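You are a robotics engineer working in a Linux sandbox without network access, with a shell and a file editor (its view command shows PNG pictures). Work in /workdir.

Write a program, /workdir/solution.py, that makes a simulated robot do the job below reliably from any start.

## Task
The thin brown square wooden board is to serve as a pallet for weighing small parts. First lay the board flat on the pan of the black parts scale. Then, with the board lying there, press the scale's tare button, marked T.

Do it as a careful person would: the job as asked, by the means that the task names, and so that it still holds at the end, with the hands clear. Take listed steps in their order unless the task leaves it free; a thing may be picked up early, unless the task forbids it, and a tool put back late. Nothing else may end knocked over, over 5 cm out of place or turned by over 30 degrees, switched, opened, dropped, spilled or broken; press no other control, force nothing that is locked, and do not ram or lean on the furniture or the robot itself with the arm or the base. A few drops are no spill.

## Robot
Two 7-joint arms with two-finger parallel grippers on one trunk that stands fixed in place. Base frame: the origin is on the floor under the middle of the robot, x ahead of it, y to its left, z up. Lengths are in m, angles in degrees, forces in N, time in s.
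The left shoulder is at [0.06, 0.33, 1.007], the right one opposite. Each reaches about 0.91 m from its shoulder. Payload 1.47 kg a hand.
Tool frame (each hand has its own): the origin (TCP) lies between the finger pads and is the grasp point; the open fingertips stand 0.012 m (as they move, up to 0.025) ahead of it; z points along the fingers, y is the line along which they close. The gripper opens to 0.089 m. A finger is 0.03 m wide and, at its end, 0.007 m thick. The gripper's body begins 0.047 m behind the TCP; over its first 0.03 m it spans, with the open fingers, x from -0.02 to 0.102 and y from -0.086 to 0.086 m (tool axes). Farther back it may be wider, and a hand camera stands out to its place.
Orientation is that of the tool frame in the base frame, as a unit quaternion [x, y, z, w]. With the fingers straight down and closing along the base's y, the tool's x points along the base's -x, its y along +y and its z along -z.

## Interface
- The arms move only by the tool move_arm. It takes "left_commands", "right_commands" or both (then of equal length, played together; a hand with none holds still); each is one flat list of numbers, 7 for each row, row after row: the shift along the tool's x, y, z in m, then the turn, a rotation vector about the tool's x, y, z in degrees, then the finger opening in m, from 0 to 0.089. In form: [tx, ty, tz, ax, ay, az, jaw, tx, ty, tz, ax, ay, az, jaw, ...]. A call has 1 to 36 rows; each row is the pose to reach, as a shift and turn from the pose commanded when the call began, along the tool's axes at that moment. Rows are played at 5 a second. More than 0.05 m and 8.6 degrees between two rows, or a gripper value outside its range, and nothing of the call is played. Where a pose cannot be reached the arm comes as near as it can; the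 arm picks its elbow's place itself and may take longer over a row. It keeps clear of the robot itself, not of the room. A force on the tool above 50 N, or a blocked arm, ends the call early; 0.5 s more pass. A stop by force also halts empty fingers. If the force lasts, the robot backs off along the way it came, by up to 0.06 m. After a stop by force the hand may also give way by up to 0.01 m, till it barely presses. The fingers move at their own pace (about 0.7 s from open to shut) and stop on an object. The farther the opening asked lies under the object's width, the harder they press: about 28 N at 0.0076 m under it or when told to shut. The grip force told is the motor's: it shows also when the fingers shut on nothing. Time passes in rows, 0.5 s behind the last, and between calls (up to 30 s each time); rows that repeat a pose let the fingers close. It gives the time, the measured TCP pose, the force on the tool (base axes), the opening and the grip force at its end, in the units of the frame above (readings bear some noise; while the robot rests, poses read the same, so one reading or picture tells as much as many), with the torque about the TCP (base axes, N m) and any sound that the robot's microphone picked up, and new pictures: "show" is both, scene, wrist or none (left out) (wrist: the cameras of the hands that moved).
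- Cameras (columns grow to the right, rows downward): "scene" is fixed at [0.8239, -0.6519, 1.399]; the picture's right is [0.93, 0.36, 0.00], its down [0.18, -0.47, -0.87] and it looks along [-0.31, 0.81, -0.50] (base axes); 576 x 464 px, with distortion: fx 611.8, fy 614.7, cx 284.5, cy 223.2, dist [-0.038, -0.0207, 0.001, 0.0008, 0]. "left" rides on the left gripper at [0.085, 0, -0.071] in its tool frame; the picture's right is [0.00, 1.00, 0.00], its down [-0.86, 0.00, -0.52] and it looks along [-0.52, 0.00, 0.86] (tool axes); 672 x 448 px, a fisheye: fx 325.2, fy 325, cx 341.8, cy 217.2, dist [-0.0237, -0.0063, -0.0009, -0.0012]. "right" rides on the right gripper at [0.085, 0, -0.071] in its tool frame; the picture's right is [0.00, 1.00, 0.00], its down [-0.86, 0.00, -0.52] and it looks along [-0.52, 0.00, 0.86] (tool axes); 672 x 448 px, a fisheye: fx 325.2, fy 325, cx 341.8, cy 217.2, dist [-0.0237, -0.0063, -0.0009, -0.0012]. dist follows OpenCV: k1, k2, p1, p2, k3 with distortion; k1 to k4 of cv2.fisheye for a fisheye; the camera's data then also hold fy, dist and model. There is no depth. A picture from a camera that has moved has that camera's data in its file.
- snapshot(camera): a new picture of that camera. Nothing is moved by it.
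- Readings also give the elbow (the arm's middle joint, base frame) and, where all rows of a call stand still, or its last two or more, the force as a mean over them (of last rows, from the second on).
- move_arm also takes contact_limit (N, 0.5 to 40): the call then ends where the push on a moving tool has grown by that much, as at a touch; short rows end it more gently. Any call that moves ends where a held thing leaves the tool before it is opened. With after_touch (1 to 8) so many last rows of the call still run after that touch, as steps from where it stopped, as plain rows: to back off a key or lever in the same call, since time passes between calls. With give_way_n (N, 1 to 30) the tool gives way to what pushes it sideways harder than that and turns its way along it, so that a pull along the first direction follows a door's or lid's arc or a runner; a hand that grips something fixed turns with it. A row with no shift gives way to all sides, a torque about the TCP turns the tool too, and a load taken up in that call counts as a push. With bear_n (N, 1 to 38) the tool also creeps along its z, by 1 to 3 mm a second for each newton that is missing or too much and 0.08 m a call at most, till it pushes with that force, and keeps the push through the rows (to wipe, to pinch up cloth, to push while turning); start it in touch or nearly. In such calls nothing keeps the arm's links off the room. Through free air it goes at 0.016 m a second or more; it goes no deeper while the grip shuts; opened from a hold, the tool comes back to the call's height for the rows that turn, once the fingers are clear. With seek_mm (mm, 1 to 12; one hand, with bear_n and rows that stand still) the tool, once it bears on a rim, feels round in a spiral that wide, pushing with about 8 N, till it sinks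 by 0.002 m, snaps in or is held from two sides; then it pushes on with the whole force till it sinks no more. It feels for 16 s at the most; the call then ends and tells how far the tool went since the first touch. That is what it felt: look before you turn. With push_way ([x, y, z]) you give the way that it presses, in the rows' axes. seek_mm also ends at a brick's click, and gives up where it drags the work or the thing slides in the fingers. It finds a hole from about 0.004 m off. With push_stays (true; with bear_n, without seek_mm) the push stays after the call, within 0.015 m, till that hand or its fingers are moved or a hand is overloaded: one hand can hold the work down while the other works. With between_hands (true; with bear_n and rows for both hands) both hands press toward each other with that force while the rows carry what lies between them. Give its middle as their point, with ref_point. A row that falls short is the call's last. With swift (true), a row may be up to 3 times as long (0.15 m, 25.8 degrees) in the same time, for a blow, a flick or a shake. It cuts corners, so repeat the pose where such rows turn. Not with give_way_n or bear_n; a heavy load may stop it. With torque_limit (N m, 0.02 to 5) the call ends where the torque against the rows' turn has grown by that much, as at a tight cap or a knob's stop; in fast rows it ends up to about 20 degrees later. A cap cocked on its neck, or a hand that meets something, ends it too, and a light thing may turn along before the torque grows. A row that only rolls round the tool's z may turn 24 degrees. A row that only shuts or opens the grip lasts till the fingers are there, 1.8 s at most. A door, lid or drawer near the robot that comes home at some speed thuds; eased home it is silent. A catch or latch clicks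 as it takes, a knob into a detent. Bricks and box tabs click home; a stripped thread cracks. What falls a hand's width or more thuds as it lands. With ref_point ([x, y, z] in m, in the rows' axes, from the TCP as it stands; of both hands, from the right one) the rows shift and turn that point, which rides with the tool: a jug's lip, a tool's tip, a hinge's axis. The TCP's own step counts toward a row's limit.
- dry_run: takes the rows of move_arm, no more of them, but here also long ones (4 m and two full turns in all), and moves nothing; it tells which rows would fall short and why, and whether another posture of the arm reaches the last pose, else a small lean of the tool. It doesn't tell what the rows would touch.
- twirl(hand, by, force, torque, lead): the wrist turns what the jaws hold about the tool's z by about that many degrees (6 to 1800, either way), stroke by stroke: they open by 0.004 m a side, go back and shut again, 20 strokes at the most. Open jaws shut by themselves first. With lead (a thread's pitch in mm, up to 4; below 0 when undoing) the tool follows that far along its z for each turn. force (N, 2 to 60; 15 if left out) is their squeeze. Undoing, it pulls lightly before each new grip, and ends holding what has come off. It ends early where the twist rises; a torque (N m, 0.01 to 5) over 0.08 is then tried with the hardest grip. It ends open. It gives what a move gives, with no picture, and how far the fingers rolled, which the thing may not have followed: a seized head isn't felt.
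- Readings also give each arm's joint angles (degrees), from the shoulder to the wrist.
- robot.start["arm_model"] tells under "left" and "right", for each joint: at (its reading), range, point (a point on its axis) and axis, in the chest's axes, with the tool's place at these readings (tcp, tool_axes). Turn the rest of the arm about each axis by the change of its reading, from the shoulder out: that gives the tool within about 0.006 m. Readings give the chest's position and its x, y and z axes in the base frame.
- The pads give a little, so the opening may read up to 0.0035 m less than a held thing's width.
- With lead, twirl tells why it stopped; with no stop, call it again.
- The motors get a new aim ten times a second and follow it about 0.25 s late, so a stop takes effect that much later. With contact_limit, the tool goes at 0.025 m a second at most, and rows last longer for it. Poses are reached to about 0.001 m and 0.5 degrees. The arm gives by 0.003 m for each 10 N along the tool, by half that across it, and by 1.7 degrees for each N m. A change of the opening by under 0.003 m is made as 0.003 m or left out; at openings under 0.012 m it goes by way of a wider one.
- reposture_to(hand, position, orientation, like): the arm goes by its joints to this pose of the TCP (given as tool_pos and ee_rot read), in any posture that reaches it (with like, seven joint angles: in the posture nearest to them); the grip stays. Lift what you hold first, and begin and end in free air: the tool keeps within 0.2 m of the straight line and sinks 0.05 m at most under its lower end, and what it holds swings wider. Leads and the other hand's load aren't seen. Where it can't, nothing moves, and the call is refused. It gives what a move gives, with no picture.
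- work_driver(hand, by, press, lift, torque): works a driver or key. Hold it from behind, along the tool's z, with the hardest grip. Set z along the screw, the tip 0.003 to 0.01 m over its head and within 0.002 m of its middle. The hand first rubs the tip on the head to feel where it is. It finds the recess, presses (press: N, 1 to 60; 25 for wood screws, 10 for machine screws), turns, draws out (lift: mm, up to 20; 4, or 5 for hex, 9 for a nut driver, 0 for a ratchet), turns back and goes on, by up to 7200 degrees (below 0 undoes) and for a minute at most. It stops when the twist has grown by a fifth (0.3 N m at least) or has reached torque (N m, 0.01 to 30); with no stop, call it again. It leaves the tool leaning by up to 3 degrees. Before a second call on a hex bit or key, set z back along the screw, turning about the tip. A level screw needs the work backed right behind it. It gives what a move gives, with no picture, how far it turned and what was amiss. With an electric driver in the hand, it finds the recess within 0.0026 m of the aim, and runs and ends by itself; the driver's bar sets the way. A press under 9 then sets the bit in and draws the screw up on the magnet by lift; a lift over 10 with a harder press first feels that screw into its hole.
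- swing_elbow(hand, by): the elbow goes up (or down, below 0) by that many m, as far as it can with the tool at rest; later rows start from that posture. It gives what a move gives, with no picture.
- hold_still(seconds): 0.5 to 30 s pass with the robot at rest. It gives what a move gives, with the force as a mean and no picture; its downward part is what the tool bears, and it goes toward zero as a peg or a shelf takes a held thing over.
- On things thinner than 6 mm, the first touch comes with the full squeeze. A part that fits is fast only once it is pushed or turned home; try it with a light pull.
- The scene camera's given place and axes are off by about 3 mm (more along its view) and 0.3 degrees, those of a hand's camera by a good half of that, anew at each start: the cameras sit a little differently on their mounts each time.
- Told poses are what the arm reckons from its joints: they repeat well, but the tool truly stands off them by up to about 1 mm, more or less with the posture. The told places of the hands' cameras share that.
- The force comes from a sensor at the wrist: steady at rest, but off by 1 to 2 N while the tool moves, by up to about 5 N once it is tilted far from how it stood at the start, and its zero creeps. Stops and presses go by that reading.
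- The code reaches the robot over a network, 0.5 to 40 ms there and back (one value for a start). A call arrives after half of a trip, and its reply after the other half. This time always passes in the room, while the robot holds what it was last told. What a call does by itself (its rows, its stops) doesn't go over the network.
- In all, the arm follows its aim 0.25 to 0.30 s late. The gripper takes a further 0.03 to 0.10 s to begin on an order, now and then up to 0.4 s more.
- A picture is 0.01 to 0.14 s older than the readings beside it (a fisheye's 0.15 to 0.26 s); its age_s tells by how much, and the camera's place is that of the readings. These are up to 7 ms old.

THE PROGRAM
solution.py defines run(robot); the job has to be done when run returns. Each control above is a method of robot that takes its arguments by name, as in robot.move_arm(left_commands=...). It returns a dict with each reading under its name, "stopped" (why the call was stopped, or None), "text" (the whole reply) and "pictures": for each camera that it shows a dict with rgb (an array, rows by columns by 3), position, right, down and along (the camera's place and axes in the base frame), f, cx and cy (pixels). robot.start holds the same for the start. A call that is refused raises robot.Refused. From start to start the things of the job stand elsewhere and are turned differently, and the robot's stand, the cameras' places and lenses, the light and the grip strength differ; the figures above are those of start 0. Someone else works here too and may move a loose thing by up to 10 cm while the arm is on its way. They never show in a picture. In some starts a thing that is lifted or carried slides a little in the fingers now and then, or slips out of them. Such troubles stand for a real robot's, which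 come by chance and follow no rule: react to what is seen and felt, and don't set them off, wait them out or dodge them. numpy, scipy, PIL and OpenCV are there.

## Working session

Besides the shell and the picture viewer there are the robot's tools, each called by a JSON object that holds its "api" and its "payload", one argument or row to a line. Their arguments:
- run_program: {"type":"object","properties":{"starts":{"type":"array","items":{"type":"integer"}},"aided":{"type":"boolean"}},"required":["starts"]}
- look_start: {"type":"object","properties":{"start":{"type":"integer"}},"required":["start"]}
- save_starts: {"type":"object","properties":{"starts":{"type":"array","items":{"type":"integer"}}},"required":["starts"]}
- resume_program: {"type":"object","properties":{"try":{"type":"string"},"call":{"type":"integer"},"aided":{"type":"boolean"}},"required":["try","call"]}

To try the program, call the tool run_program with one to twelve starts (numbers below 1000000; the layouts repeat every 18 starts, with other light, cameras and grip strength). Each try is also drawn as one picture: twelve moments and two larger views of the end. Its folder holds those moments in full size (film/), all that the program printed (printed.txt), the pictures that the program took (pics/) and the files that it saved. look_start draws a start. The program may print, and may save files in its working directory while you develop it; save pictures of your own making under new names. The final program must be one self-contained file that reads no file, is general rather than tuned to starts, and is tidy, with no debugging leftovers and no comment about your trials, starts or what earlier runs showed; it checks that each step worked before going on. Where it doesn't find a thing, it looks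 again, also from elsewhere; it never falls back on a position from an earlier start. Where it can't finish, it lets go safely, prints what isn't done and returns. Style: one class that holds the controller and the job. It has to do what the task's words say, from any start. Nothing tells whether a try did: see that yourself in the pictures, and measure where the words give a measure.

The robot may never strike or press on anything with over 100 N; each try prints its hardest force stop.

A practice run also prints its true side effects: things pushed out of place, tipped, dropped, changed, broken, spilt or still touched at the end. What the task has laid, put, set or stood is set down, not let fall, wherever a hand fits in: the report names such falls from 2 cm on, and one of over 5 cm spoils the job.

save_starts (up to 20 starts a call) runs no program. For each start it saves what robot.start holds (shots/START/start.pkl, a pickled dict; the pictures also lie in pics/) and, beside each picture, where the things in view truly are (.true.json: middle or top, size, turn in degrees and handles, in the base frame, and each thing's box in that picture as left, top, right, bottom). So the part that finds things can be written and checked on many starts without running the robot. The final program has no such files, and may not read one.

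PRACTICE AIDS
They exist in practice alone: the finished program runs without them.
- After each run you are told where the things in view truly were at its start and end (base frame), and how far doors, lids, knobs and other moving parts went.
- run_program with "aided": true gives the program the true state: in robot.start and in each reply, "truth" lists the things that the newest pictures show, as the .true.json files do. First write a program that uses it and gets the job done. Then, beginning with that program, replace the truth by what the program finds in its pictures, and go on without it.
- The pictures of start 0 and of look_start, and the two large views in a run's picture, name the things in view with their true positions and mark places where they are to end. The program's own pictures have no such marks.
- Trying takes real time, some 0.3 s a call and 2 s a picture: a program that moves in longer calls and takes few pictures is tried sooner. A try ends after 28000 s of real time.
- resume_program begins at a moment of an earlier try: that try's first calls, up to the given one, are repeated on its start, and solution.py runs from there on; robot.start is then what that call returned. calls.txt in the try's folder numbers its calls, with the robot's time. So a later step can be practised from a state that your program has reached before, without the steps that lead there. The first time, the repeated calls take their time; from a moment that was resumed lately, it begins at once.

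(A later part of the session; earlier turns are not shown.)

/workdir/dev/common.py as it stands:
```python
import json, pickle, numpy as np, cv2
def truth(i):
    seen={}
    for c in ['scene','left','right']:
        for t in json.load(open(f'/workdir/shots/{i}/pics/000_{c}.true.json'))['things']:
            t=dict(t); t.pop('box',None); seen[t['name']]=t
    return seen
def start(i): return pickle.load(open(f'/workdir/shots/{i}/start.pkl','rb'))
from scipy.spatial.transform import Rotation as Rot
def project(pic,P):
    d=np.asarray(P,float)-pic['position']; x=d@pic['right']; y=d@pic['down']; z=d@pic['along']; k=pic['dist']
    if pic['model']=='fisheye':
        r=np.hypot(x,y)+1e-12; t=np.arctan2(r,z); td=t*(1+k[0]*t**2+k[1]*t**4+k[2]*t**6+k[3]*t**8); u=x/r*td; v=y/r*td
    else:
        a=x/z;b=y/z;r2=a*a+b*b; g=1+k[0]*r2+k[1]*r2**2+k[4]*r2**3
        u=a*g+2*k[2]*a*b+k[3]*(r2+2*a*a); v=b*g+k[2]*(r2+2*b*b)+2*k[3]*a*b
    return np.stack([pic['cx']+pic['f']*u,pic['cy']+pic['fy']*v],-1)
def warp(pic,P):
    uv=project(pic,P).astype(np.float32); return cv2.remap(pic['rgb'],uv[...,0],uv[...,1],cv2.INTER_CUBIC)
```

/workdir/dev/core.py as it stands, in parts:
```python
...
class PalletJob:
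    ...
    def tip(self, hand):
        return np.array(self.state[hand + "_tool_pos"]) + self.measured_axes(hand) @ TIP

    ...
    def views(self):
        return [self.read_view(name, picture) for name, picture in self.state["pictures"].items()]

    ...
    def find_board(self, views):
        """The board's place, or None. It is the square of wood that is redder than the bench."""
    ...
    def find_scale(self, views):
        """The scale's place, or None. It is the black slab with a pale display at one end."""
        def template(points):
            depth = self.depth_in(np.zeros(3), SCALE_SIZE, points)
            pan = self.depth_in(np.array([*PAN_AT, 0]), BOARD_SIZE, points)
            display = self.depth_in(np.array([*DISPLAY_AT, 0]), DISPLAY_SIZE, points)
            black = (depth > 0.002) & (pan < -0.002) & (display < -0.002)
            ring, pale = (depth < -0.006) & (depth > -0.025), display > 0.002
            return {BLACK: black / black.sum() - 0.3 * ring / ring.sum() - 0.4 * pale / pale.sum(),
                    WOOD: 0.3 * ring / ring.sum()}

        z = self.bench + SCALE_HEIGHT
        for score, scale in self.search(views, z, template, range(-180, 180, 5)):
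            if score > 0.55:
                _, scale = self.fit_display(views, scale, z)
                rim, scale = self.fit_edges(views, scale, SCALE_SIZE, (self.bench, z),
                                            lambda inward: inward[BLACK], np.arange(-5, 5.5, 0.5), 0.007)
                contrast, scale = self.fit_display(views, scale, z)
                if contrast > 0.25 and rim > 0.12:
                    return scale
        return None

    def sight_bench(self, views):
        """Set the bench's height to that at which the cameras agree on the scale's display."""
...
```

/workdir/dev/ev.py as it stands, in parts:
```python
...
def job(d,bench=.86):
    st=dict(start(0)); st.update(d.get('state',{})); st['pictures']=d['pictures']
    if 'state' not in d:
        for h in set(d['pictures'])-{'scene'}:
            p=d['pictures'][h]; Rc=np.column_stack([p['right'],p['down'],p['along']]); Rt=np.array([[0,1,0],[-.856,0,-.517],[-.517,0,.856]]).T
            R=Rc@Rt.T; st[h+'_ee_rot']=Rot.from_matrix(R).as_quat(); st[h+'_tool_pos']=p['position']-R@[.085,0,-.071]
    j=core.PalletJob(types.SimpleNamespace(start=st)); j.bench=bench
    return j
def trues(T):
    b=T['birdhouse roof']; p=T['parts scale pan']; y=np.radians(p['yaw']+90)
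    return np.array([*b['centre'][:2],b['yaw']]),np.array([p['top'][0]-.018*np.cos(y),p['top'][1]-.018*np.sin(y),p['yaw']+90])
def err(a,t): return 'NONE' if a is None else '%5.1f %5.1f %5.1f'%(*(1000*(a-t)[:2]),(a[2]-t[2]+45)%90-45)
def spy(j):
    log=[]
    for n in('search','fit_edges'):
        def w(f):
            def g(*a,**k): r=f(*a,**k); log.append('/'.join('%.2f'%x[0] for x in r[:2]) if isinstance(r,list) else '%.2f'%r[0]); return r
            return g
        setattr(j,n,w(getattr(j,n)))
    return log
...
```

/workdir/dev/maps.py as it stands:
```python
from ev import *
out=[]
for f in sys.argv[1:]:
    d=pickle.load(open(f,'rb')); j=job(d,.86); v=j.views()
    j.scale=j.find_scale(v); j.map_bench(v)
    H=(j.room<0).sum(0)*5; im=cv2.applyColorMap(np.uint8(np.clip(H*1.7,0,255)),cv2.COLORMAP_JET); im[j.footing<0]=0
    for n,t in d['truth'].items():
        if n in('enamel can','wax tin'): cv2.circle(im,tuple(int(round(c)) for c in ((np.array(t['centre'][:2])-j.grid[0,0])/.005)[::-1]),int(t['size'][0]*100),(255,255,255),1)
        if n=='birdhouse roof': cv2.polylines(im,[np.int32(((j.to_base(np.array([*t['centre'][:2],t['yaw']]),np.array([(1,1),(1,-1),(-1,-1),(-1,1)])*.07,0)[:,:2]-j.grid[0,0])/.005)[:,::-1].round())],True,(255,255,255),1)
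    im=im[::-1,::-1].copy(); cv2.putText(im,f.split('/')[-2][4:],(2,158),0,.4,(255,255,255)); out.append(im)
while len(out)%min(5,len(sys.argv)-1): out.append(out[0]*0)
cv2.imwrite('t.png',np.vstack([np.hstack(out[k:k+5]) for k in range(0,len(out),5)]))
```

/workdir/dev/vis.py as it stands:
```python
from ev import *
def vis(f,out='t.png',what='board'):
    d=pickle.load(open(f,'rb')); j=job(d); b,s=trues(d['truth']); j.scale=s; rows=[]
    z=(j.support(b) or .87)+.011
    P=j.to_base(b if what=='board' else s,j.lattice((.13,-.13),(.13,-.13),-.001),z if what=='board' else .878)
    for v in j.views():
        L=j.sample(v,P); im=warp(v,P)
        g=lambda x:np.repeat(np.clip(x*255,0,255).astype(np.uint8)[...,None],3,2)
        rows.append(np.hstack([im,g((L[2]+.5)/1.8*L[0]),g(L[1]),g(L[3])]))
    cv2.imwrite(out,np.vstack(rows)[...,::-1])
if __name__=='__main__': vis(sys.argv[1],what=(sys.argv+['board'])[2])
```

View /workdir/runs/009_start23/film.png

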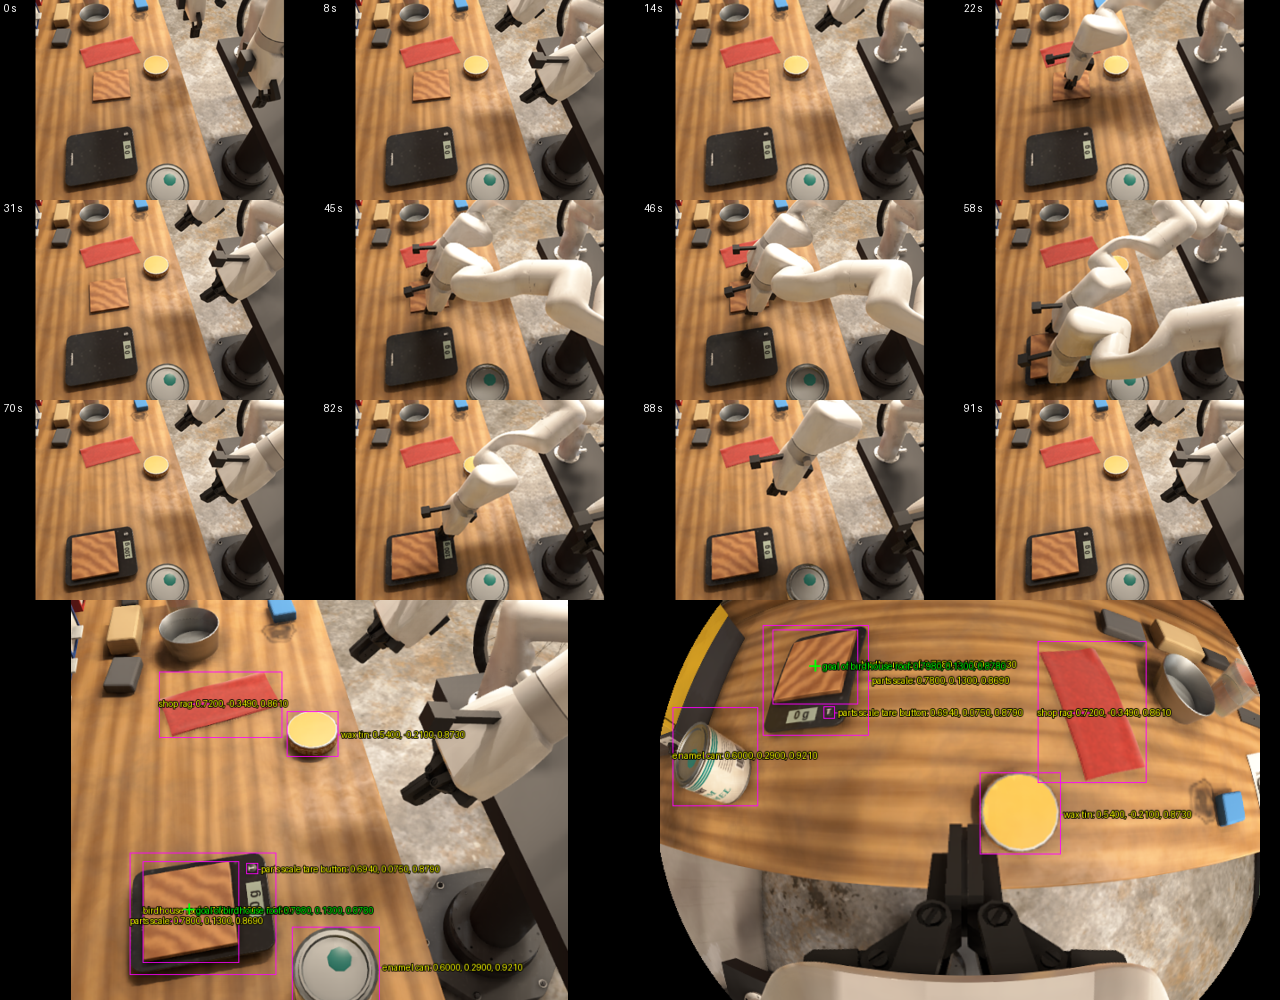

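{"api": "run_program", "payload": {
  "starts": [18,19,20,21,22,24,25,26],
  "aided": true
}}

```text
start 18: the program ran to its end; ended at 89 s after 36 calls; force stops 0; side effects: none; picture: runs/010_start18/film.png
truly, at the start (base frame, m): birdhouse roof middle [0.51, -0.088, 0.865], turned -149.0 degrees; parts scale pan top [0.798, 0.08, 0.878], turned -90.0 degrees; parts scale tare button middle [0.694, 0.025, 0.879], slid to -0.0 (shut 0.0, open 0.002); enamel can middle [0.6, 0.24, 0.921], turned -90.0 degrees; wax tin middle [0.54, -0.26, 0.873], turned -90.0 degrees
truly, at the end (base frame, m): birdhouse roof middle [0.799, 0.08, 0.883], turned -179.0 degrees; parts scale pan top [0.798, 0.08, 0.878], turned -90.0 degrees; parts scale tare button middle [0.694, 0.025, 0.879], slid to -0.0 (shut 0.0, open 0.002); enamel can middle [0.6, 0.24, 0.921], turned -90.0 degrees; wax tin middle [0.54, -0.26, 0.873], turned -90.0 degrees; parts scale middle [0.78, 0.08, 0.869], turned -90.0 degrees; paint mixer timer middle [0.654, 0.46, 0.91], turned to 0.0 degrees (shut 0.0, open 270.0); paint mixer door middle [0.671, 0.526, 1.121], turned to 0.0 degrees (shut 0.0, open 105.0); shop rag middle [0.72, -0.399, 0.861], its own corners [[0.588, -0.365, 0.861], [0.59, -0.367, 0.863], [0.825, -0.32, 0.863], [0.824, -0.318, 0.861]], 52% lying open
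truly, parts that move: parts scale tare button slides from 0 (shut) to 2 (open) mm: -0 at the start, -0 to 1.2 on the way, -0 at the end; paint mixer door turns from 0 (shut) to 105 (open) degrees: 0 at the start, 0 to 0 on the way, 0 at the end; paint mixer timer turns from 0 (shut) to 270 (open) degrees: 0 at the start, 0 to 0 on the way, 0 at the end; 16 mm bearing drawer slides from 0 (shut) to 115 (open) mm: 0 at the start, 0 to 0 on the way, 0 at the end; 19 mm bearing drawer slides from 0 (shut) to 115 (open) mm: 0 at the start, 0 to 0 on the way, 0 at the end; 22 mm bearing drawer slides from 0 (shut) to 115 (open) mm: 0 at the start, 0 to 0 on the way, 0 at the end; M8 washer drawer slides from 0 (shut) to 115 (open) mm: 0 at the start, 0 to 0 on the way, 0 at the end; M10 washer drawer slides from 0 (shut) to 115 (open) mm: 0 at the start, 0 to 0 on the way, 0 at the end
Done: the board lies on the pan and the scale is tared.

start 19: the program ran to its end; ended at 87 s after 36 calls; force stops 0; side effects: none; picture: runs/010_start19/film.png
truly, at the start (base frame, m): birdhouse roof middle [0.483, 0.074, 0.865], turned -92.0 degrees; parts scale pan top [0.748, 0.08, 0.878], turned -90.0 degrees; parts scale tare button middle [0.644, 0.025, 0.879], slid to -0.0 (shut 0.0, open 0.002); enamel can middle [0.55, 0.24, 0.921], turned -90.0 degrees; wax tin middle [0.49, -0.26, 0.873], turned -90.0 degrees; paint mixer timer middle [0.604, 0.46, 0.91], turned to 0.0 degrees (shut 0.0, open 270.0); paint mixer door middle [0.621, 0.526, 1.121], turned to 0.0 degrees (shut 0.0, open 105.0); parts scale middle [0.73, 0.08, 0.869], turned -90.0 degrees
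truly, at the end (base frame, m): birdhouse roof middle [0.749, 0.083, 0.883], turned -89.0 degrees; parts scale pan top [0.748, 0.08, 0.878], turned -90.0 degrees; parts scale tare button middle [0.644, 0.025, 0.879], slid to -0.0 (shut 0.0, open 0.002); enamel can middle [0.55, 0.24, 0.921], turned -90.0 degrees; wax tin middle [0.49, -0.26, 0.873], turned -90.0 degrees; parts scale middle [0.73, 0.08, 0.869], turned -90.0 degrees; paint mixer timer middle [0.604, 0.46, 0.91], turned to 0.0 degrees (shut 0.0, open 270.0); paint mixer door middle [0.621, 0.526, 1.121], turned to 0.0 degrees (shut 0.0, open 105.0); shop rag middle [0.67, -0.399, 0.861], its own corners [[0.539, -0.365, 0.861], [0.54, -0.367, 0.863], [0.775, -0.32, 0.863], [0.775, -0.318, 0.861]], 52% lying open
truly, parts that move: parts scale tare button slides from 0 (shut) to 2 (open) mm: -0 at the start, -0 to 1.5 on the way, -0 at the end; paint mixer timer turns from 0 (shut) to 270 (open) degrees: 0 at the start, 0 to 0 on the way, 0 at the end; paint mixer door turns from 0 (shut) to 105 (open) degrees: 0 at the start, 0 to 0 on the way, 0 at the end; 16 mm bearing drawer slides from 0 (shut) to 115 (open) mm: 0 at the start, 0 to 0 on the way, 0 at the end; M6 washer drawer slides from 0 (shut) to 115 (open) mm: 0 at the start, 0 to 0 on the way, 0 at the end; 19 mm bearing drawer slides from 0 (shut) to 115 (open) mm: 0 at the start, 0 to 0 on the way, 0 at the end; 22 mm bearing drawer slides from 0 (shut) to 115 (open) mm: 0 at the start, 0 to 0 on the way, 0 at the end; M8 washer drawer slides from 0 (shut) to 115 (open) mm: 0 at the start, 0 to 0 on the way, 0 at the end
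Done: the board lies on the pan and the scale is tared.

start 20: the program ran to its end; ended at 91 s after 36 calls; force stops 0; side effects: none; picture: runs/010_start20/film.png
truly, at the start (base frame, m): birdhouse roof middle [0.519, 0.078, 0.865], turned 115.0 degrees; parts scale pan top [0.798, 0.08, 0.878], turned -90.0 degrees; parts scale tare button middle [0.694, 0.025, 0.879], slid to -0.0 (shut 0.0, open 0.002); wax tin middle [0.54, -0.26, 0.873], turned -90.0 degrees; enamel can middle [0.6, 0.24, 0.921], turned -90.0 degrees; knobs drawer middle [0.666, -0.15, 0.723], slid to 0.0 (shut 0.0, open 0.408); shop rag middle [0.72, -0.399, 0.861], its own corners [[0.588, -0.365, 0.861], [0.59, -0.367, 0.863], [0.825, -0.32, 0.863], [0.824, -0.318, 0.861]], 52% lying open; parts scale middle [0.78, 0.08, 0.869], turned -90.0 degrees
truly, at the end (base frame, m): birdhouse roof middle [0.797, 0.079, 0.883], turned 90.0 degrees; parts scale pan top [0.798, 0.08, 0.878], turned -90.0 degrees; parts scale tare button middle [0.694, 0.025, 0.879], slid to -0.0 (shut 0.0, open 0.002); enamel can middle [0.6, 0.24, 0.921], turned -90.0 degrees; wax tin middle [0.54, -0.26, 0.873], turned -90.0 degrees; parts scale middle [0.78, 0.08, 0.869], turned -90.0 degrees; paint mixer timer middle [0.654, 0.46, 0.91], turned to 0.0 degrees (shut 0.0, open 270.0); paint mixer door middle [0.671, 0.526, 1.121], turned to 0.0 degrees (shut 0.0, open 105.0)
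truly, parts that move: parts scale tare button slides from 0 (shut) to 2 (open) mm: -0 at the start, -0 to 1.3 on the way, -0 at the end; knobs drawer slides from 0 (shut) to 408 (open) mm: 0 at the start, 0 to 0 on the way, 0 at the end; paint mixer door turns from 0 (shut) to 105 (open) degrees: 0 at the start, 0 to 0 on the way, 0 at the end; paint mixer timer turns from 0 (shut) to 270 (open) degrees: 0 at the start, 0 to 0 on the way, 0 at the end; 16 mm bearing drawer slides from 0 (shut) to 115 (open) mm: 0 at the start, 0 to 0 on the way, 0 at the end; 22 mm bearing drawer slides from 0 (shut) to 115 (open) mm: 0 at the start, 0 to 0 on the way, 0 at the end; 19 mm bearing drawer slides from 0 (shut) to 115 (open) mm: 0 at the start, 0 to 0 on the way, 0 at the end; 26 mm bearing drawer slides from 0 (shut) to 115 (open) mm: 0 at the start, 0 to 0 on the way, 0 at the end
Done: the board lies on the pan and the scale is tared.

start 21: the program ran to its end; ended at 66 s after 27 calls; force stops 0; side effects: none; picture: runs/010_start21/film.png
truly, at the start (base frame, m): birdhouse roof middle [0.707, -0.166, 0.865], turned -2.0 degrees; parts scale pan top [0.798, 0.08, 0.878], turned -90.0 degrees; parts scale tare button middle [0.694, 0.025, 0.879], slid to -0.0 (shut 0.0, open 0.002); wax pad middle [0.54, -0.7, 0.874]; enamel can middle [0.6, 0.24, 0.921], turned -90.0 degrees
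truly, at the end (base frame, m): birdhouse roof middle [0.801, 0.082, 0.883], turned 1.0 degrees; parts scale pan top [0.798, 0.08, 0.878], turned -90.0 degrees; parts scale tare button middle [0.694, 0.025, 0.879], slid to -0.0 (shut 0.0, open 0.002); enamel can middle [0.6, 0.24, 0.921], turned -90.0 degrees; wax tin middle [0.54, -0.26, 0.873], turned -90.0 degrees; parts scale middle [0.78, 0.08, 0.869], turned -90.0 degrees; paint mixer timer middle [0.654, 0.46, 0.91], turned to 0.0 degrees (shut 0.0, open 270.0); paint mixer door middle [0.671, 0.526, 1.121], turned to 0.0 degrees (shut 0.0, open 105.0); shop rag middle [0.72, -0.399, 0.861], its own corners [[0.588, -0.365, 0.861], [0.59, -0.367, 0.863], [0.825, -0.32, 0.863], [0.824, -0.318, 0.861]], 52% lying open
truly, parts that move: parts scale tare button slides from 0 (shut) to 2 (open) mm: -0 at the start, -0 to 1.2 on the way, -0 at the end; paint mixer door turns from 0 (shut) to 105 (open) degrees: 0 at the start, 0 to 0 on the way, 0 at the end; paint mixer timer turns from 0 (shut) to 270 (open) degrees: 0 at the start, 0 to 0 on the way, 0 at the end; 22 mm bearing drawer slides from 0 (shut) to 115 (open) mm: 0 at the start, 0 to 0 on the way, 0 at the end; 19 mm bearing drawer slides from 0 (shut) to 115 (open) mm: 0 at the start, 0 to 0 on the way, 0 at the end; 28 mm bearing drawer slides from 0 (shut) to 115 (open) mm: 0 at the start, 0 to 0 on the way, 0 at the end; 26 mm bearing drawer slides from 0 (shut) to 115 (open) mm: 0 at the start, 0 to 0 on the way, 0 at the end; M10 washer drawer slides from 0 (shut) to 115 (open) mm: 0 at the start, 0 to 0 on the way, 0 at the end
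Done: the board lies on the pan and the scale is tared.

start 22: the program ran to its end; ended at 134 s after 55 calls; force stops 0; side effects: none; picture: runs/010_start22/film.png
truly, at the start (base frame, m): birdhouse roof middle [0.542, 0.035, 0.865], turned 1.0 degrees; parts scale pan top [0.848, 0.08, 0.878], turned -90.0 degrees; parts scale tare button middle [0.744, 0.025, 0.879], slid to -0.0 (shut 0.0, open 0.002); wax tin middle [0.59, -0.26, 0.873], turned -90.0 degrees; enamel can middle [0.65, 0.24, 0.921], turned -90.0 degrees; paint mixer timer middle [0.704, 0.46, 0.91], turned to 0.0 degrees (shut 0.0, open 270.0); paint mixer door middle [0.721, 0.526, 1.121], turned to 0.0 degrees (shut 0.0, open 105.0)
truly, at the end (base frame, m): birdhouse roof middle [0.849, 0.084, 0.883], turned 2.0 degrees; parts scale pan top [0.848, 0.08, 0.878], turned -90.0 degrees; parts scale tare button middle [0.744, 0.025, 0.879], slid to -0.0 (shut 0.0, open 0.002); enamel can middle [0.65, 0.24, 0.921], turned -90.0 degrees; wax tin middle [0.59, -0.26, 0.873], turned -90.0 degrees
truly, parts that move: parts scale tare button slides from 0 (shut) to 2 (open) mm: -0 at the start, -0 to 1.3 on the way, -0 at the end; paint mixer timer turns from 0 (shut) to 270 (open) degrees: 0 at the start, 0 to 0 on the way, 0 at the end; paint mixer door turns from 0 (shut) to 105 (open) degrees: 0 at the start, 0 to 0 on the way, 0 at the end; 22 mm bearing drawer slides from 0 (shut) to 115 (open) mm: 0 at the start, 0 to 0 on the way, 0 at the end; 19 mm bearing drawer slides from 0 (shut) to 115 (open) mm: 0 at the start, 0 to 0 on the way, 0 at the end; 26 mm bearing drawer slides from 0 (shut) to 115 (open) mm: 0 at the start, 0 to 0 on the way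, 0 at the end; M12 washer drawer slides from 0 (shut) to 115 (open) mm: 0 at the start, 0 to 0 on the way, 0 at the end; 28 mm bearing drawer slides from 0 (shut) to 115 (open) mm: 0 at the start, 0 to 0 on the way, 0 at the end
Done: the board lies on the pan and the scale is tared.

start 24: the program ran to its end; ended at 67 s after 27 calls; force stops 0; side effects: none; picture: runs/010_start24/film.png
truly, at the start (base frame, m): birdhouse roof middle [0.694, -0.154, 0.865], turned 109.0 degrees; parts scale pan top [0.798, 0.08, 0.878], turned -90.0 degrees; parts scale tare button middle [0.694, 0.025, 0.879], slid to -0.0 (shut 0.0, open 0.002); enamel can middle [0.6, 0.24, 0.921], turned -90.0 degrees; wax pad middle [0.54, -0.7, 0.874]; paint mixer timer middle [0.654, 0.46, 0.91], turned to 0.0 degrees (shut 0.0, open 270.0); paint mixer door middle [0.671, 0.526, 1.121], turned to 0.0 degrees (shut 0.0, open 105.0); parts scale middle [0.78, 0.08, 0.869], turned -90.0 degrees
truly, at the end (base frame, m): birdhouse roof middle [0.797, 0.081, 0.883], turned 91.0 degrees; parts scale pan top [0.798, 0.08, 0.878], turned -90.0 degrees; parts scale tare button middle [0.694, 0.025, 0.879], slid to -0.0 (shut 0.0, open 0.002); enamel can middle [0.6, 0.24, 0.921], turned -90.0 degrees; wax tin middle [0.54, -0.26, 0.873], turned -90.0 degrees; parts scale middle [0.78, 0.08, 0.869], turned -90.0 degrees; paint mixer timer middle [0.654, 0.46, 0.91], turned to 0.0 degrees (shut 0.0, open 270.0); paint mixer door middle [0.671, 0.526, 1.121], turned to 0.0 degrees (shut 0.0, open 105.0)
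truly, parts that move: parts scale tare button slides from 0 (shut) to 2 (open) mm: -0 at the start, -0 to 1.3 on the way, -0 at the end; paint mixer timer turns from 0 (shut) to 270 (open) degrees: 0 at the start, 0 to 0 on the way, 0 at the end; paint mixer door turns from 0 (shut) to 105 (open) degrees: 0 at the start, 0 to 0 on the way, 0 at the end; 26 mm bearing drawer slides from 0 (shut) to 115 (open) mm: 0 at the start, 0 to 0 on the way, 0 at the end; 28 mm bearing drawer slides from 0 (shut) to 115 (open) mm: 0 at the start, 0 to 0 on the way, 0 at the end; 22 mm bearing drawer slides from 0 (shut) to 115 (open) mm: 0 at the start, 0 to 0 on the way, 0 at the end; M12 washer drawer slides from 0 (shut) to 115 (open) mm: 0 at the start, 0 to 0 on the way, 0 at the end; 32 mm bearing drawer slides from 0 (shut) to 115 (open) mm: 0 at the start, 0 to 0 on the way, 0 at the end
Done: the board lies on the pan and the scale is tared.

start 25: the program ran to its end; ended at 68 s after 27 calls; force stops 0; side effects: none; picture: runs/010_start25/film.png
truly, at the start (base frame, m): birdhouse roof middle [0.594, 0.025, 0.865], turned 22.0 degrees; parts scale pan top [0.848, 0.08, 0.878], turned -90.0 degrees; parts scale tare button middle [0.744, 0.025, 0.879], slid to -0.0 (shut 0.0, open 0.002); enamel can middle [0.65, 0.24, 0.921], turned -90.0 degrees; wax tin middle [0.59, -0.26, 0.873], turned -90.0 degrees
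truly, at the end (base frame, m): birdhouse roof middle [0.848, 0.079, 0.883], turned 0.0 degrees; parts scale pan top [0.848, 0.08, 0.878], turned -90.0 degrees; parts scale tare button middle [0.744, 0.025, 0.879], slid to -0.0 (shut 0.0, open 0.002); enamel can middle [0.65, 0.24, 0.921], turned -90.0 degrees; wax tin middle [0.59, -0.26, 0.873], turned -90.0 degrees
truly, parts that move: parts scale tare button slides from 0 (shut) to 2 (open) mm: -0 at the start, -0 to 0.6 on the way, -0 at the end; paint mixer door turns from 0 (shut) to 105 (open) degrees: 0 at the start, 0 to 0 on the way, 0 at the end; paint mixer timer turns from 0 (shut) to 270 (open) degrees: 0 at the start, 0 to 0 on the way, 0 at the end; 16 mm bearing drawer slides from 0 (shut) to 115 (open) mm: 0 at the start, 0 to 0 on the way, 0 at the end; 19 mm bearing drawer slides from 0 (shut) to 115 (open) mm: 0 at the start, 0 to 0 on the way, 0 at the end; M6 washer drawer slides from 0 (shut) to 115 (open) mm: 0 at the start, 0 to 0 on the way, 0 at the end; M10 washer drawer slides from 0 (shut) to 115 (open) mm: 0 at the start, 0 to 0 on the way, 0 at the end; M8 washer drawer slides from 0 (shut) to 115 (open) mm: 0 at the start, 0 to 0 on the way, 0 at the end
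Done: the board lies on the pan and the scale is tared.

start 26: the program ran to its end; ended at 135 s after 37 calls; force stops 0; side effects: none; picture: runs/010_start26/film.png
truly, at the start (base frame, m): birdhouse roof middle [0.638, -0.203, 0.865], turned 4.0 degrees; parts scale pan top [0.748, 0.08, 0.878], turned -90.0 degrees; parts scale tare button middle [0.644, 0.025, 0.879], slid to -0.0 (shut 0.0, open 0.002); wax pad middle [0.49, -0.7, 0.874]; enamel can middle [0.55, 0.24, 0.921], turned -90.0 degrees; bag of screws middle [0.55, -0.9, 0.867], turned -80.0 degrees; chain bath tin middle [0.72, -0.61, 0.89], turned -90.0 degrees; wax tin middle [0.49, -0.26, 0.873], turned -90.0 degrees
truly, at the end (base frame, m): birdhouse roof middle [0.638, -0.203, 0.865], turned 4.0 degrees; parts scale pan top [0.748, 0.08, 0.878], turned -90.0 degrees; parts scale tare button middle [0.644, 0.025, 0.879], slid to -0.0 (shut 0.0, open 0.002); wax tin middle [0.49, -0.26, 0.873], turned -90.0 degrees; enamel can middle [0.55, 0.24, 0.921], turned -90.0 degrees; parts scale middle [0.73, 0.08, 0.869], turned -90.0 degrees; shop rag middle [0.67, -0.399, 0.861], its own corners [[0.538, -0.365, 0.861], [0.54, -0.367, 0.863], [0.775, -0.32, 0.863], [0.774, -0.318, 0.861]], 52% lying open; 16 mm bearing drawer middle [0.97, 0.079, 1.083], slid to 0.0 (shut 0.0, open 0.115); 26 mm bearing drawer middle [0.97, -0.203, 1.083], slid to 0.0 (shut 0.0, open 0.115); 19 mm bearing drawer middle [0.97, -0.015, 1.083], slid to 0.0 (shut 0.0, open 0.115); 28 mm bearing drawer middle [0.97, -0.297, 1.083], slid to 0.0 (shut 0.0, open 0.115); M6 washer drawer middle [0.97, 0.079, 1.151], slid to 0.0 (shut 0.0, open 0.115); M12 washer drawer middle [0.97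, -0.203, 1.151], slid to 0.0 (shut 0.0, open 0.115); M8 washer drawer middle [0.97, -0.015, 1.151], slid to 0.0 (shut 0.0, open 0.115); M14 washer drawer middle [0.97, -0.297, 1.151], slid to 0.0 (shut 0.0, open 0.115); 22 mm bearing drawer middle [0.97, -0.109, 1.083], slid to 0.0 (shut 0.0, open 0.115)
truly, parts that move: parts scale tare button slides from 0 (shut) to 2 (open) mm: -0 at the start, -0 to -0 on the way, -0 at the end; paint mixer door turns from 0 (shut) to 105 (open) degrees: 0 at the start, 0 to 0 on the way, 0 at the end; paint mixer timer turns from 0 (shut) to 270 (open) degrees: 0 at the start, 0 to 0 on the way, 0 at the end; 26 mm bearing drawer slides from 0 (shut) to 115 (open) mm: 0 at the start, 0 to 0 on the way, 0 at the end; 16 mm bearing drawer slides from 0 (shut) to 115 (open) mm: 0 at the start, 0 to 0 on the way, 0 at the end; 19 mm bearing drawer slides from 0 (shut) to 115 (open) mm: 0 at the start, 0 to 0 on the way, 0 at the end; 28 mm bearing drawer slides from 0 (shut) to 115 (open) mm: 0 at the start, 0 to 0 on the way, 0 at the end; M12 washer drawer slides from 0 (shut) to 115 (open) mm: 0 at the start, 0 to 0 on the way, 0 at the end
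Not done: laying the board on the pan and taring the scale (there is no room to take the board).
```

```bash
cd /workdir/runs; cut -c1-150 010_start26/log.txt | head -14; echo ...;  cut -c1-150 010_start26/log.txt | tail -5; echo; cut -c1-150 010_start22/log.txt | grep -v "find_scale\|sight\|let_go\|withdraw" | head -62; cd ../dev; python3 maps.py ../runs/0{09,10}_*/v02.pkl
```

```text
1 get_ready:201<run:710 t6 l[ 430  200 1106] r[ 430 -200 1107] F[0 0 0] F[0 0 0] 
2 survey:423<lay_board:646 t8 l[ 470  140 1097] r[ 470 -140 1097] F[0 0 0] F[0 0 0] 
    sight_bench None 0.8179 (2.2s)
    find_scale [0.75  0.102 0.5  ] err [20.  22.2] 0.5 (0.9s)
    find_board None  (0.3s)
3 survey:423<lay_board:646 t14 l[ 580   40 1058] r[ 580 -241 1058] F[ 0 -1  0] F[0 0 0] 
    sight_bench None 0.8482 (2.1s)
    find_scale [0.732 0.09  0.5  ] err [ 2.  10.2] 0.5 (0.8s)
    find_board [ 0.642 -0.203  4.5  ] err [3.8 0.2] 0.5 (0.3s)
4 dry every row is in reach
5 carry_board:601<lay_board:657 t20 l[ 630 -114  908] r[ 644 -291  908] F[0 0 0] F[0 0 0] 
    find_board [ 0.638 -0.196  4.5  ] err [0.2 7.3] 0.5 (0.3s)
    board_has_moved True  (0.4s)
6 withdraw:208<survey:420 t23 l[ 630 -115 1018] r[ 643 -291 1018] F[0 0 0] F[0 0 0] 
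...
37 survey:423<lay_board:646 t135 l[ 581   40 1058] r[ 580 -240 1058] F[0 0 0] F[0 0 0] 
    sight_bench None 0.8486 (2.2s)
    find_scale [0.732 0.089 0.   ] err [2. 9.] 0.0 (0.8s)
    find_board [ 0.46  -0.107 -1.   ] err [-178.2   96. ] -5.0 (0.3s)
    plan_slide None  (4.1s)

1 get_ready:201<run:710 t6 l[ 430  200 1107] r[ 431 -200 1107] F[ 0 -1  0] F[-1  0  0] 
2 survey:423<lay_board:646 t8 l[ 470  140 1097] r[ 469 -140 1097] F[0 0 0] F[-1  0  0] 
    find_board [0.542 0.036 1.   ] err [-0.   0.9] 0.0 (0.3s)
3 dry every row is in reach
4 carry_board:601<lay_board:657 t14 l[537 125 927] r[544 -53 927] F[ 0  0 -1] F[-1  0 -1] 
    find_board [ 0.55   0.038 -2.5  ] err [8.2 3.3] -3.5 (0.3s)
    board_has_moved True  (0.4s)
6 survey:423<lay_board:646 t19 l[ 470  141 1108] r[ 470 -140 1107] F[0 0 0] F[-1  0 -1] 
    find_board [0.542 0.036 1.   ] err [-0.   0.9] 0.0 (0.3s)
7 dry every row is in reach
8 carry_board:601<lay_board:657 t26 l[537 124 928] r[543 -53 928] F[ 0 -1  0] F[-1 -1 -1] 
    find_board [ 0.55   0.038 -2.5  ] err [8.2 3.3] -3.5 (0.3s)
    board_has_moved True  (0.4s)
10 survey:423<lay_board:646 t30 l[ 470  140 1108] r[ 470 -139 1108] F[ 0 -1 -1] F[-1  0 -1] 
    find_board [0.542 0.036 1.5  ] err [-0.   0.9] 0.5 (0.3s)
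11 dry every row is in reach
12 carry_board:601<lay_board:657 t37 l[536 125 928] r[545 -54 928] F[ 0 -1  0] F[-1  0 -1] 
    find_board [ 0.55   0.038 -2.5  ] err [8.1 3.1] -3.5 (0.3s)
    board_has_moved True  (0.4s)
14 survey:423<lay_board:646 t41 l[ 471  141 1107] r[ 470 -141 1107] F[ 0 -1 -1] F[ 0  0 -1] 
    find_board [0.542 0.036 1.   ] err [-0.   0.9] 0.0 (0.3s)
15 dry every row is in reach
16 carry_board:601<lay_board:657 t48 l[536 124 928] r[543 -53 928] F[0 0 0] F[-1  0 -1] 
    find_board [ 0.549  0.037 -2.   ] err [7.1 2.2] -3.0 (0.3s)
    board_has_moved False  (0.4s)
17 carry_board:605<lay_board:657 t50 l[549 127 890] r[546 -52 890] F[0 0 0] F[-1  0 -1] 
18 feel_down:212<carry_board:608 t53 l[549 126 860] r[546 -51 860] F[0 0 0] F[-1  0 -1] stopped in row 10 (right hand): the force on the tool changed 
19 carry_board:613<lay_board:657 t54 l[549 126 864] r[546 -51 864] F[0 0 0] F[-1  0  0] 
20 carry_board:616<lay_board:657 t55 l[548 127 862] r[546 -52 863] F[ 0  0 -1] F[-1  0 -1] 
    find_board [0.542 0.035 0.5  ] err [-0.1 -0.4] -0.5 (0.4s)
    board_has_moved False  (0.4s)
21 carry_board:619<lay_board:657 t57 l[549 117 862] r[547 -42 862] F[ 0  0 -1] F[-1  0 -1] 
22 carry:587<carry_board:626 t59 l[550 113 862] r[550 -39 861] F[ 0 12  3] F[ -2 -12   0] 
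23 carry:587<carry_board:626 t61 l[549 113 894] r[550 -39 893] F[ 1 12 -1] F[ -1 -13  -2] 
   TRUTH birdhouse roof [0.544 0.037 0.865] -> [0.544 0.037 0.897] 1.0 1.0
24 carry:587<carry_board:628 t65 l[753  86 897] r[758 -66 897] F[ 1 12 -1] F[ -1 -12  -2] 
   TRUTH birdhouse roof [0.544 0.037 0.897] -> [0.749 0.009 0.9  ] 1.0 3.0
25 carry:587<carry_board:628 t68 l[843 158 897] r[848   6 898] F[ 0 12 -1] F[ -1 -13  -1] 
   TRUTH birdhouse roof [0.749 0.009 0.9  ] -> [0.84  0.081 0.901] 3.0 3.0
26 carry:587<carry_board:629 t70 l[842 156 884] r[849   5 884] F[ 0 12 -1] F[ -1 -12  -1] 
   TRUTH birdhouse roof [0.84  0.081 0.901] -> [0.839 0.08  0.887] 3.0 4.0
27 carry:587<carry_board:630 t72 l[843 158 880] r[849   4 880] F[0 2 0] F[-1 -2 -1] stopped in row 9 (right hand): the force on the tool changed by as
   TRUTH birdhouse roof [0.839 0.08  0.887] -> [0.84  0.08  0.883] 4.0 3.0
31 survey:423<lay_board:646 t81 l[ 470  140 1101] r[ 470 -140 1100] F[ 0  0 -1] F[-1  0 -1] 
    find_board [0.84  0.083 3.5  ] err [-0.2  3. ] 0.5 (0.3s)
32 dry every row is in reach
33 carry_board:601<lay_board:657 t87 l[831 172 938] r[846  -5 938] F[0 0 0] F[-1  0 -1] 
    find_board [0.843 0.08  3.   ] err [2.6 0.1] 0.0 (0.4s)
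    board_has_moved False  (0.5s)
34 carry_board:605<lay_board:657 t89 l[834 169 901] r[848  -9 902] F[0 0 0] F[-1  0 -1] 
35 feel_down:212<carry_board:614 t91 l[835 170 883] r[849  -9 883] F[0 0 0] F[-1 -1 -1] 
36 carry_board:616<lay_board:657 t92 l[835 168 880] r[849  -8 880] F[ 0  0 -1] F[-1  0  0] 
    find_board [0.841 0.08  3.5  ] err [ 1.5 -0.4] 0.5 (0.3s)
    board_has_moved False  (0.4s)
37 carry_board:619<lay_board:657 t94 l[834 160 880] r[847   0 880] F[ 0 -1  0] F[-1 -1 -1] 
38 carry:587<carry_board:626 t96 l[836 155 880] r[851   4 880] F[-1 11  1] F[  0 -13   0] 
   TRUTH birdhouse roof [0.84  0.08  0.883] -> [0.843 0.079 0.883] 3.0 4.0
39 carry:587<carry_board:626 t98 l[837 155 894] r[851   4 894] F[-1 12 -1] F[  0 -12  -2] 
   TRUTH birdhouse roof [0.843 0.079 0.883] -> [0.843 0.079 0.898] 4.0 4.0
40 carry:587<carry_board:628 t98 l[839 159 896] r[849   8 896] F[ 0 12 -1] F[ -1 -12  -2] 
   TRUTH birdhouse roof [0.843 0.079 0.898] -> [0.843 0.084 0.9  ] 4.0 2.0
41 carry:587<carry_board:628 t99 l[845 160 896] r[854   9 896] F[ 0 12 -1] F[ -1 -13  -1] 
```

View /workdir/dev/t.png

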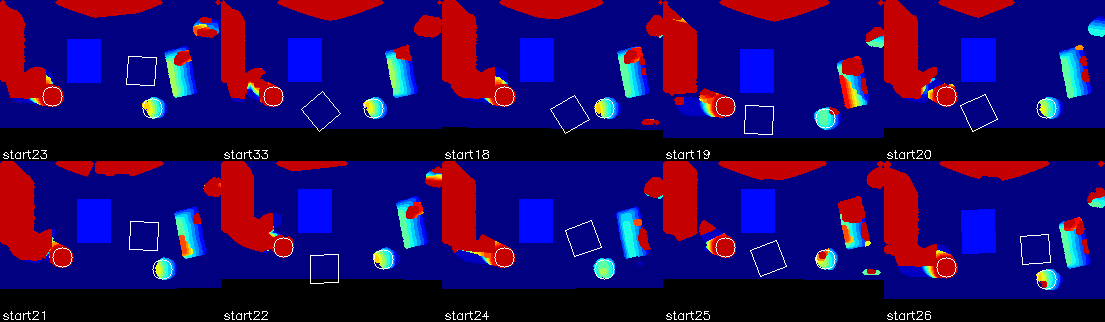

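```bash
cd /workdir/dev; python3 - <<'E'
from ev import *
for f in ['010_start26/v02.pkl','010_start26/v03.pkl']:
    d=pickle.load(open('../runs/'+f,'rb')); j=job(d,.857); b,s=trues(d['truth'])
    for v in j.views():
        log=spy(j); print(v['name'],v['position'],err(j.find_scale([v]),s),*log)
E
python3 vis.py ../runs/010_start22/v04.pkl; cp t.png t1.png; python3 vis.py ../runs/010_start26/v02.pkl scale; python3 -c "
import cv2,numpy as np
a=cv2.imread('t1.png')[:,:522];b=cv2.imread('t.png');b=np.hstack([b[:,:261],b[:,783:]]);cv2.imwrite('t.png',np.hstack([a,b]))"
```

```text
scene [0.8015 0.4909 1.5256]  10.8 -12.0  -0.5 0.90/0.75 0.22 0.33 0.22 0.26 0.34 0.30
right [ 0.4737 -0.1397  1.2334]   1.0   1.0   0.0 1.24/0.98 0.89 0.38 0.80
left [0.472  0.1412 1.2354]   2.0   1.0   0.5 1.25/1.01 0.71 0.40 0.64
scene [0.8015 0.4909 1.5256]  10.2 -14.0   0.5 0.91/0.77 0.22 0.36 0.21 0.26 0.32 0.30
right [ 0.5839 -0.2401  1.1941]   1.0   0.0  -0.5 1.22/0.96 0.84 0.35 0.85
left [0.582  0.0403 1.1956]  -0.0   2.0   0.5 1.15/0.90 1.00 0.56 1.00
```

View /workdir/dev/t.png

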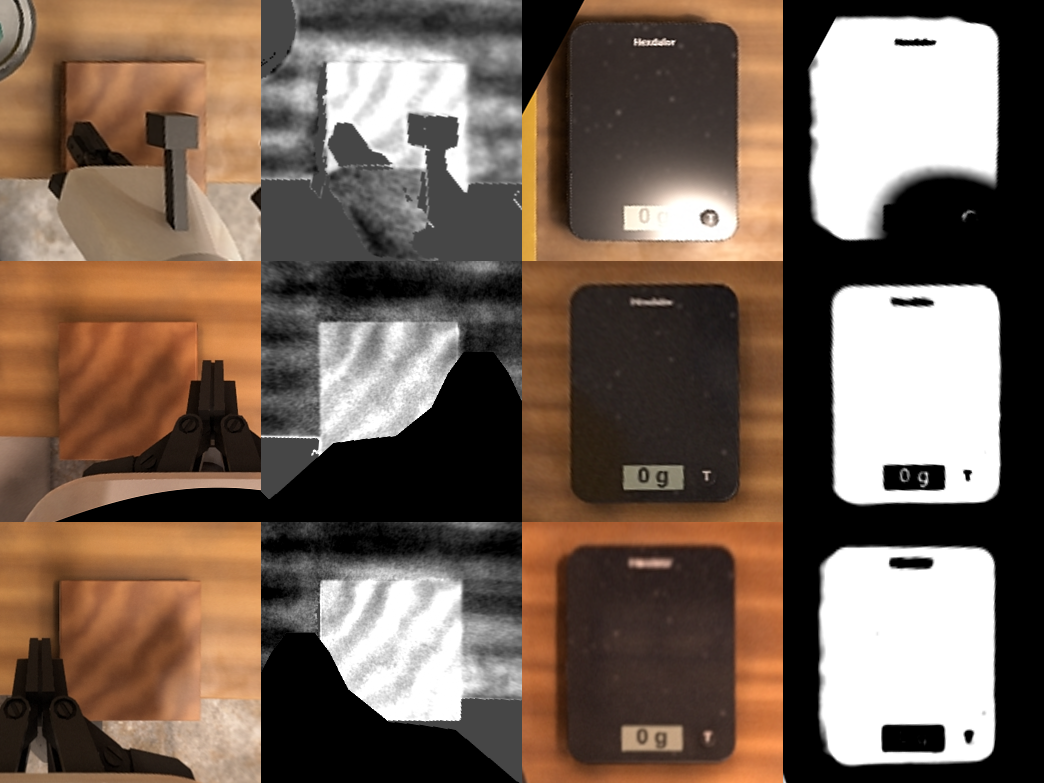

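```bash
cd /workdir/dev; nproc; cat > st.py <<'E'
from ev import *
from multiprocessing import Pool
import os
cv2.setNumThreads(1)
def one(f):
    d=pickle.load(open(f,'rb'))
    if 'birdhouse roof' not in d['truth'] or 'parts scale pan' not in d['truth']: return None
    j=job(d); b,s=trues(d['truth']); v=j.views(); tag=d['tag'].split(':')[0]
    z=min(j.tip(h)[2] for h in('left','right'))
    if tag=='carry_board': tag='low' if z<.89 else 'hover'
    if np.hypot(*(b-s)[:2])<.06: tag+='P'
    j.scale=s; out={}
    def e(a,t): return np.full(3,99.) if a is None else np.array([*1000*(a-t)[:2],(a[2]-t[2]+45)%90-45])
    if 'b' in MODE and not tag.startswith('look'): out['board '+tag]=e(j.find_board(v),b)
    if 's' in MODE and tag[:4] in('surv','look'): out['scale '+tag]=e(j.find_scale([x for x in v if tag[0]=='s' or x['name']!='scene']),s)
    if 'z' in MODE and tag=='survey':
        j.bench=.857; j.sight_bench(v); out['bench']=np.array([1000*(j.bench-.86),0,0])
    return f,out
MODE=sys.argv[1]
if __name__=='__main__':
    fs=[f for p in (sys.argv[2:] or ['009','01']) for f in sorted(glob.glob('../runs/%s*/v*.pkl'%p))]
    fs=[f for f in fs if not('010_start26' in f and int(f[-6:-4])>6) and not('010_start22' in f and 5<int(f[-6:-4])<17)]
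    R=[r for r in Pool(os.cpu_count()).map(one,fs) if r]; G={}
    for f,o in R:
        for k,x in o.items(): G.setdefault(k,[]).append((f,x))
    for k in sorted(G):
        X=np.array([x for _,x in G[k]]); w=np.argsort(-np.abs(X*[1,1,1.5]).max(1))[:2]
        print('%-20s n=%2d mean %s rms %s worst'%(k,len(X),X.mean(0).round(1),np.sqrt((X**2).mean(0)).round(1)),*[(G[k][i][0][8:-4],X[i].round(1).tolist()) for i in w])
E
sed -i 's/if contrast > 0.25 and rim > 0.12/if contrast > 0.38 and rim > 0.12/' core.py; time python3 st.py bsz
```

```text
2
bench                n=15 mean [1. 0. 0.] rms [3.1 0.  0. ] worst ('010_start22/v02', [7.7, 0.0, 0.0]) ('010_start18/v02', [4.1, 0.0, 0.0])
board hover          n=10 mean [-0.1 -0.2 -0.1] rms [1.1 1.5 0.8] worst ('010_start26/v05', [-0.9, -0.0, -2.0]) ('010_start21/v04', [0.2, 2.2, 0.0])
board hoverP         n= 1 mean [2.6 0.1 0. ] rms [2.6 0.1 0. ] worst ('010_start22/v33', [2.6, 0.1, 0.0])
board low            n= 9 mean [-0.  -0.9  0.3] rms [1.1 2.3 1.5] worst ('010_start19/v17', [-2.0, -0.5, 4.0]) ('010_start24/v08', [-0.3, -5.4, 0.0])
board lowP           n= 1 mean [ 1.5 -0.4  0. ] rms [1.5 0.4 0. ] worst ('010_start22/v36', [1.5, -0.4, 0.0])
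board slide_board    n= 4 mean [ 0.1  0.7 -0.1] rms [1.3 1.4 0.2] worst ('010_start20/v04', [2.3, 1.5, 0.0]) ('010_start19/v04', [-0.8, 2.3, 0.0])
board survey         n=15 mean [ 0.5  0.6 -0.1] rms [2.  2.5 0.4] worst ('010_start26/v03', [-0.4, -4.2, 0.5]) ('010_start19/v02', [-0.8, 3.9, 0.0])
board surveyP        n=19 mean [ 1.3 -0.1 -0.1] rms [3.6 2.  0.6] worst ('010_start22/v31', [12.4, 4.0, 0.0]) ('009_start23/v36', [6.1, -1.9, 1.0])
scale look_at_buttonP n=18 mean [1.  0.6 0.2] rms [1.6 2.  0.3] worst ('010_start22/v53', [1.0, 5.0, 0.5]) ('010_start22/v49', [1.0, 4.0, 0.5])
scale survey         n=15 mean [0.9 0.5 0. ] rms [1.7 1.6 0.4] worst ('010_start22/v02', [2.0, 4.0, 0.5]) ('010_start18/v11', [3.0, -1.0, 0.0])
scale surveyP        n=19 mean [1.6 0.9 0.2] rms [2.  1.8 0.4] worst ('010_start22/v47', [3.0, 4.0, 1.0]) ('010_start22/v31', [3.0, 4.0, 0.5])
real	1m20.381s
user	1m36.055s
sys	0m1.401s
```

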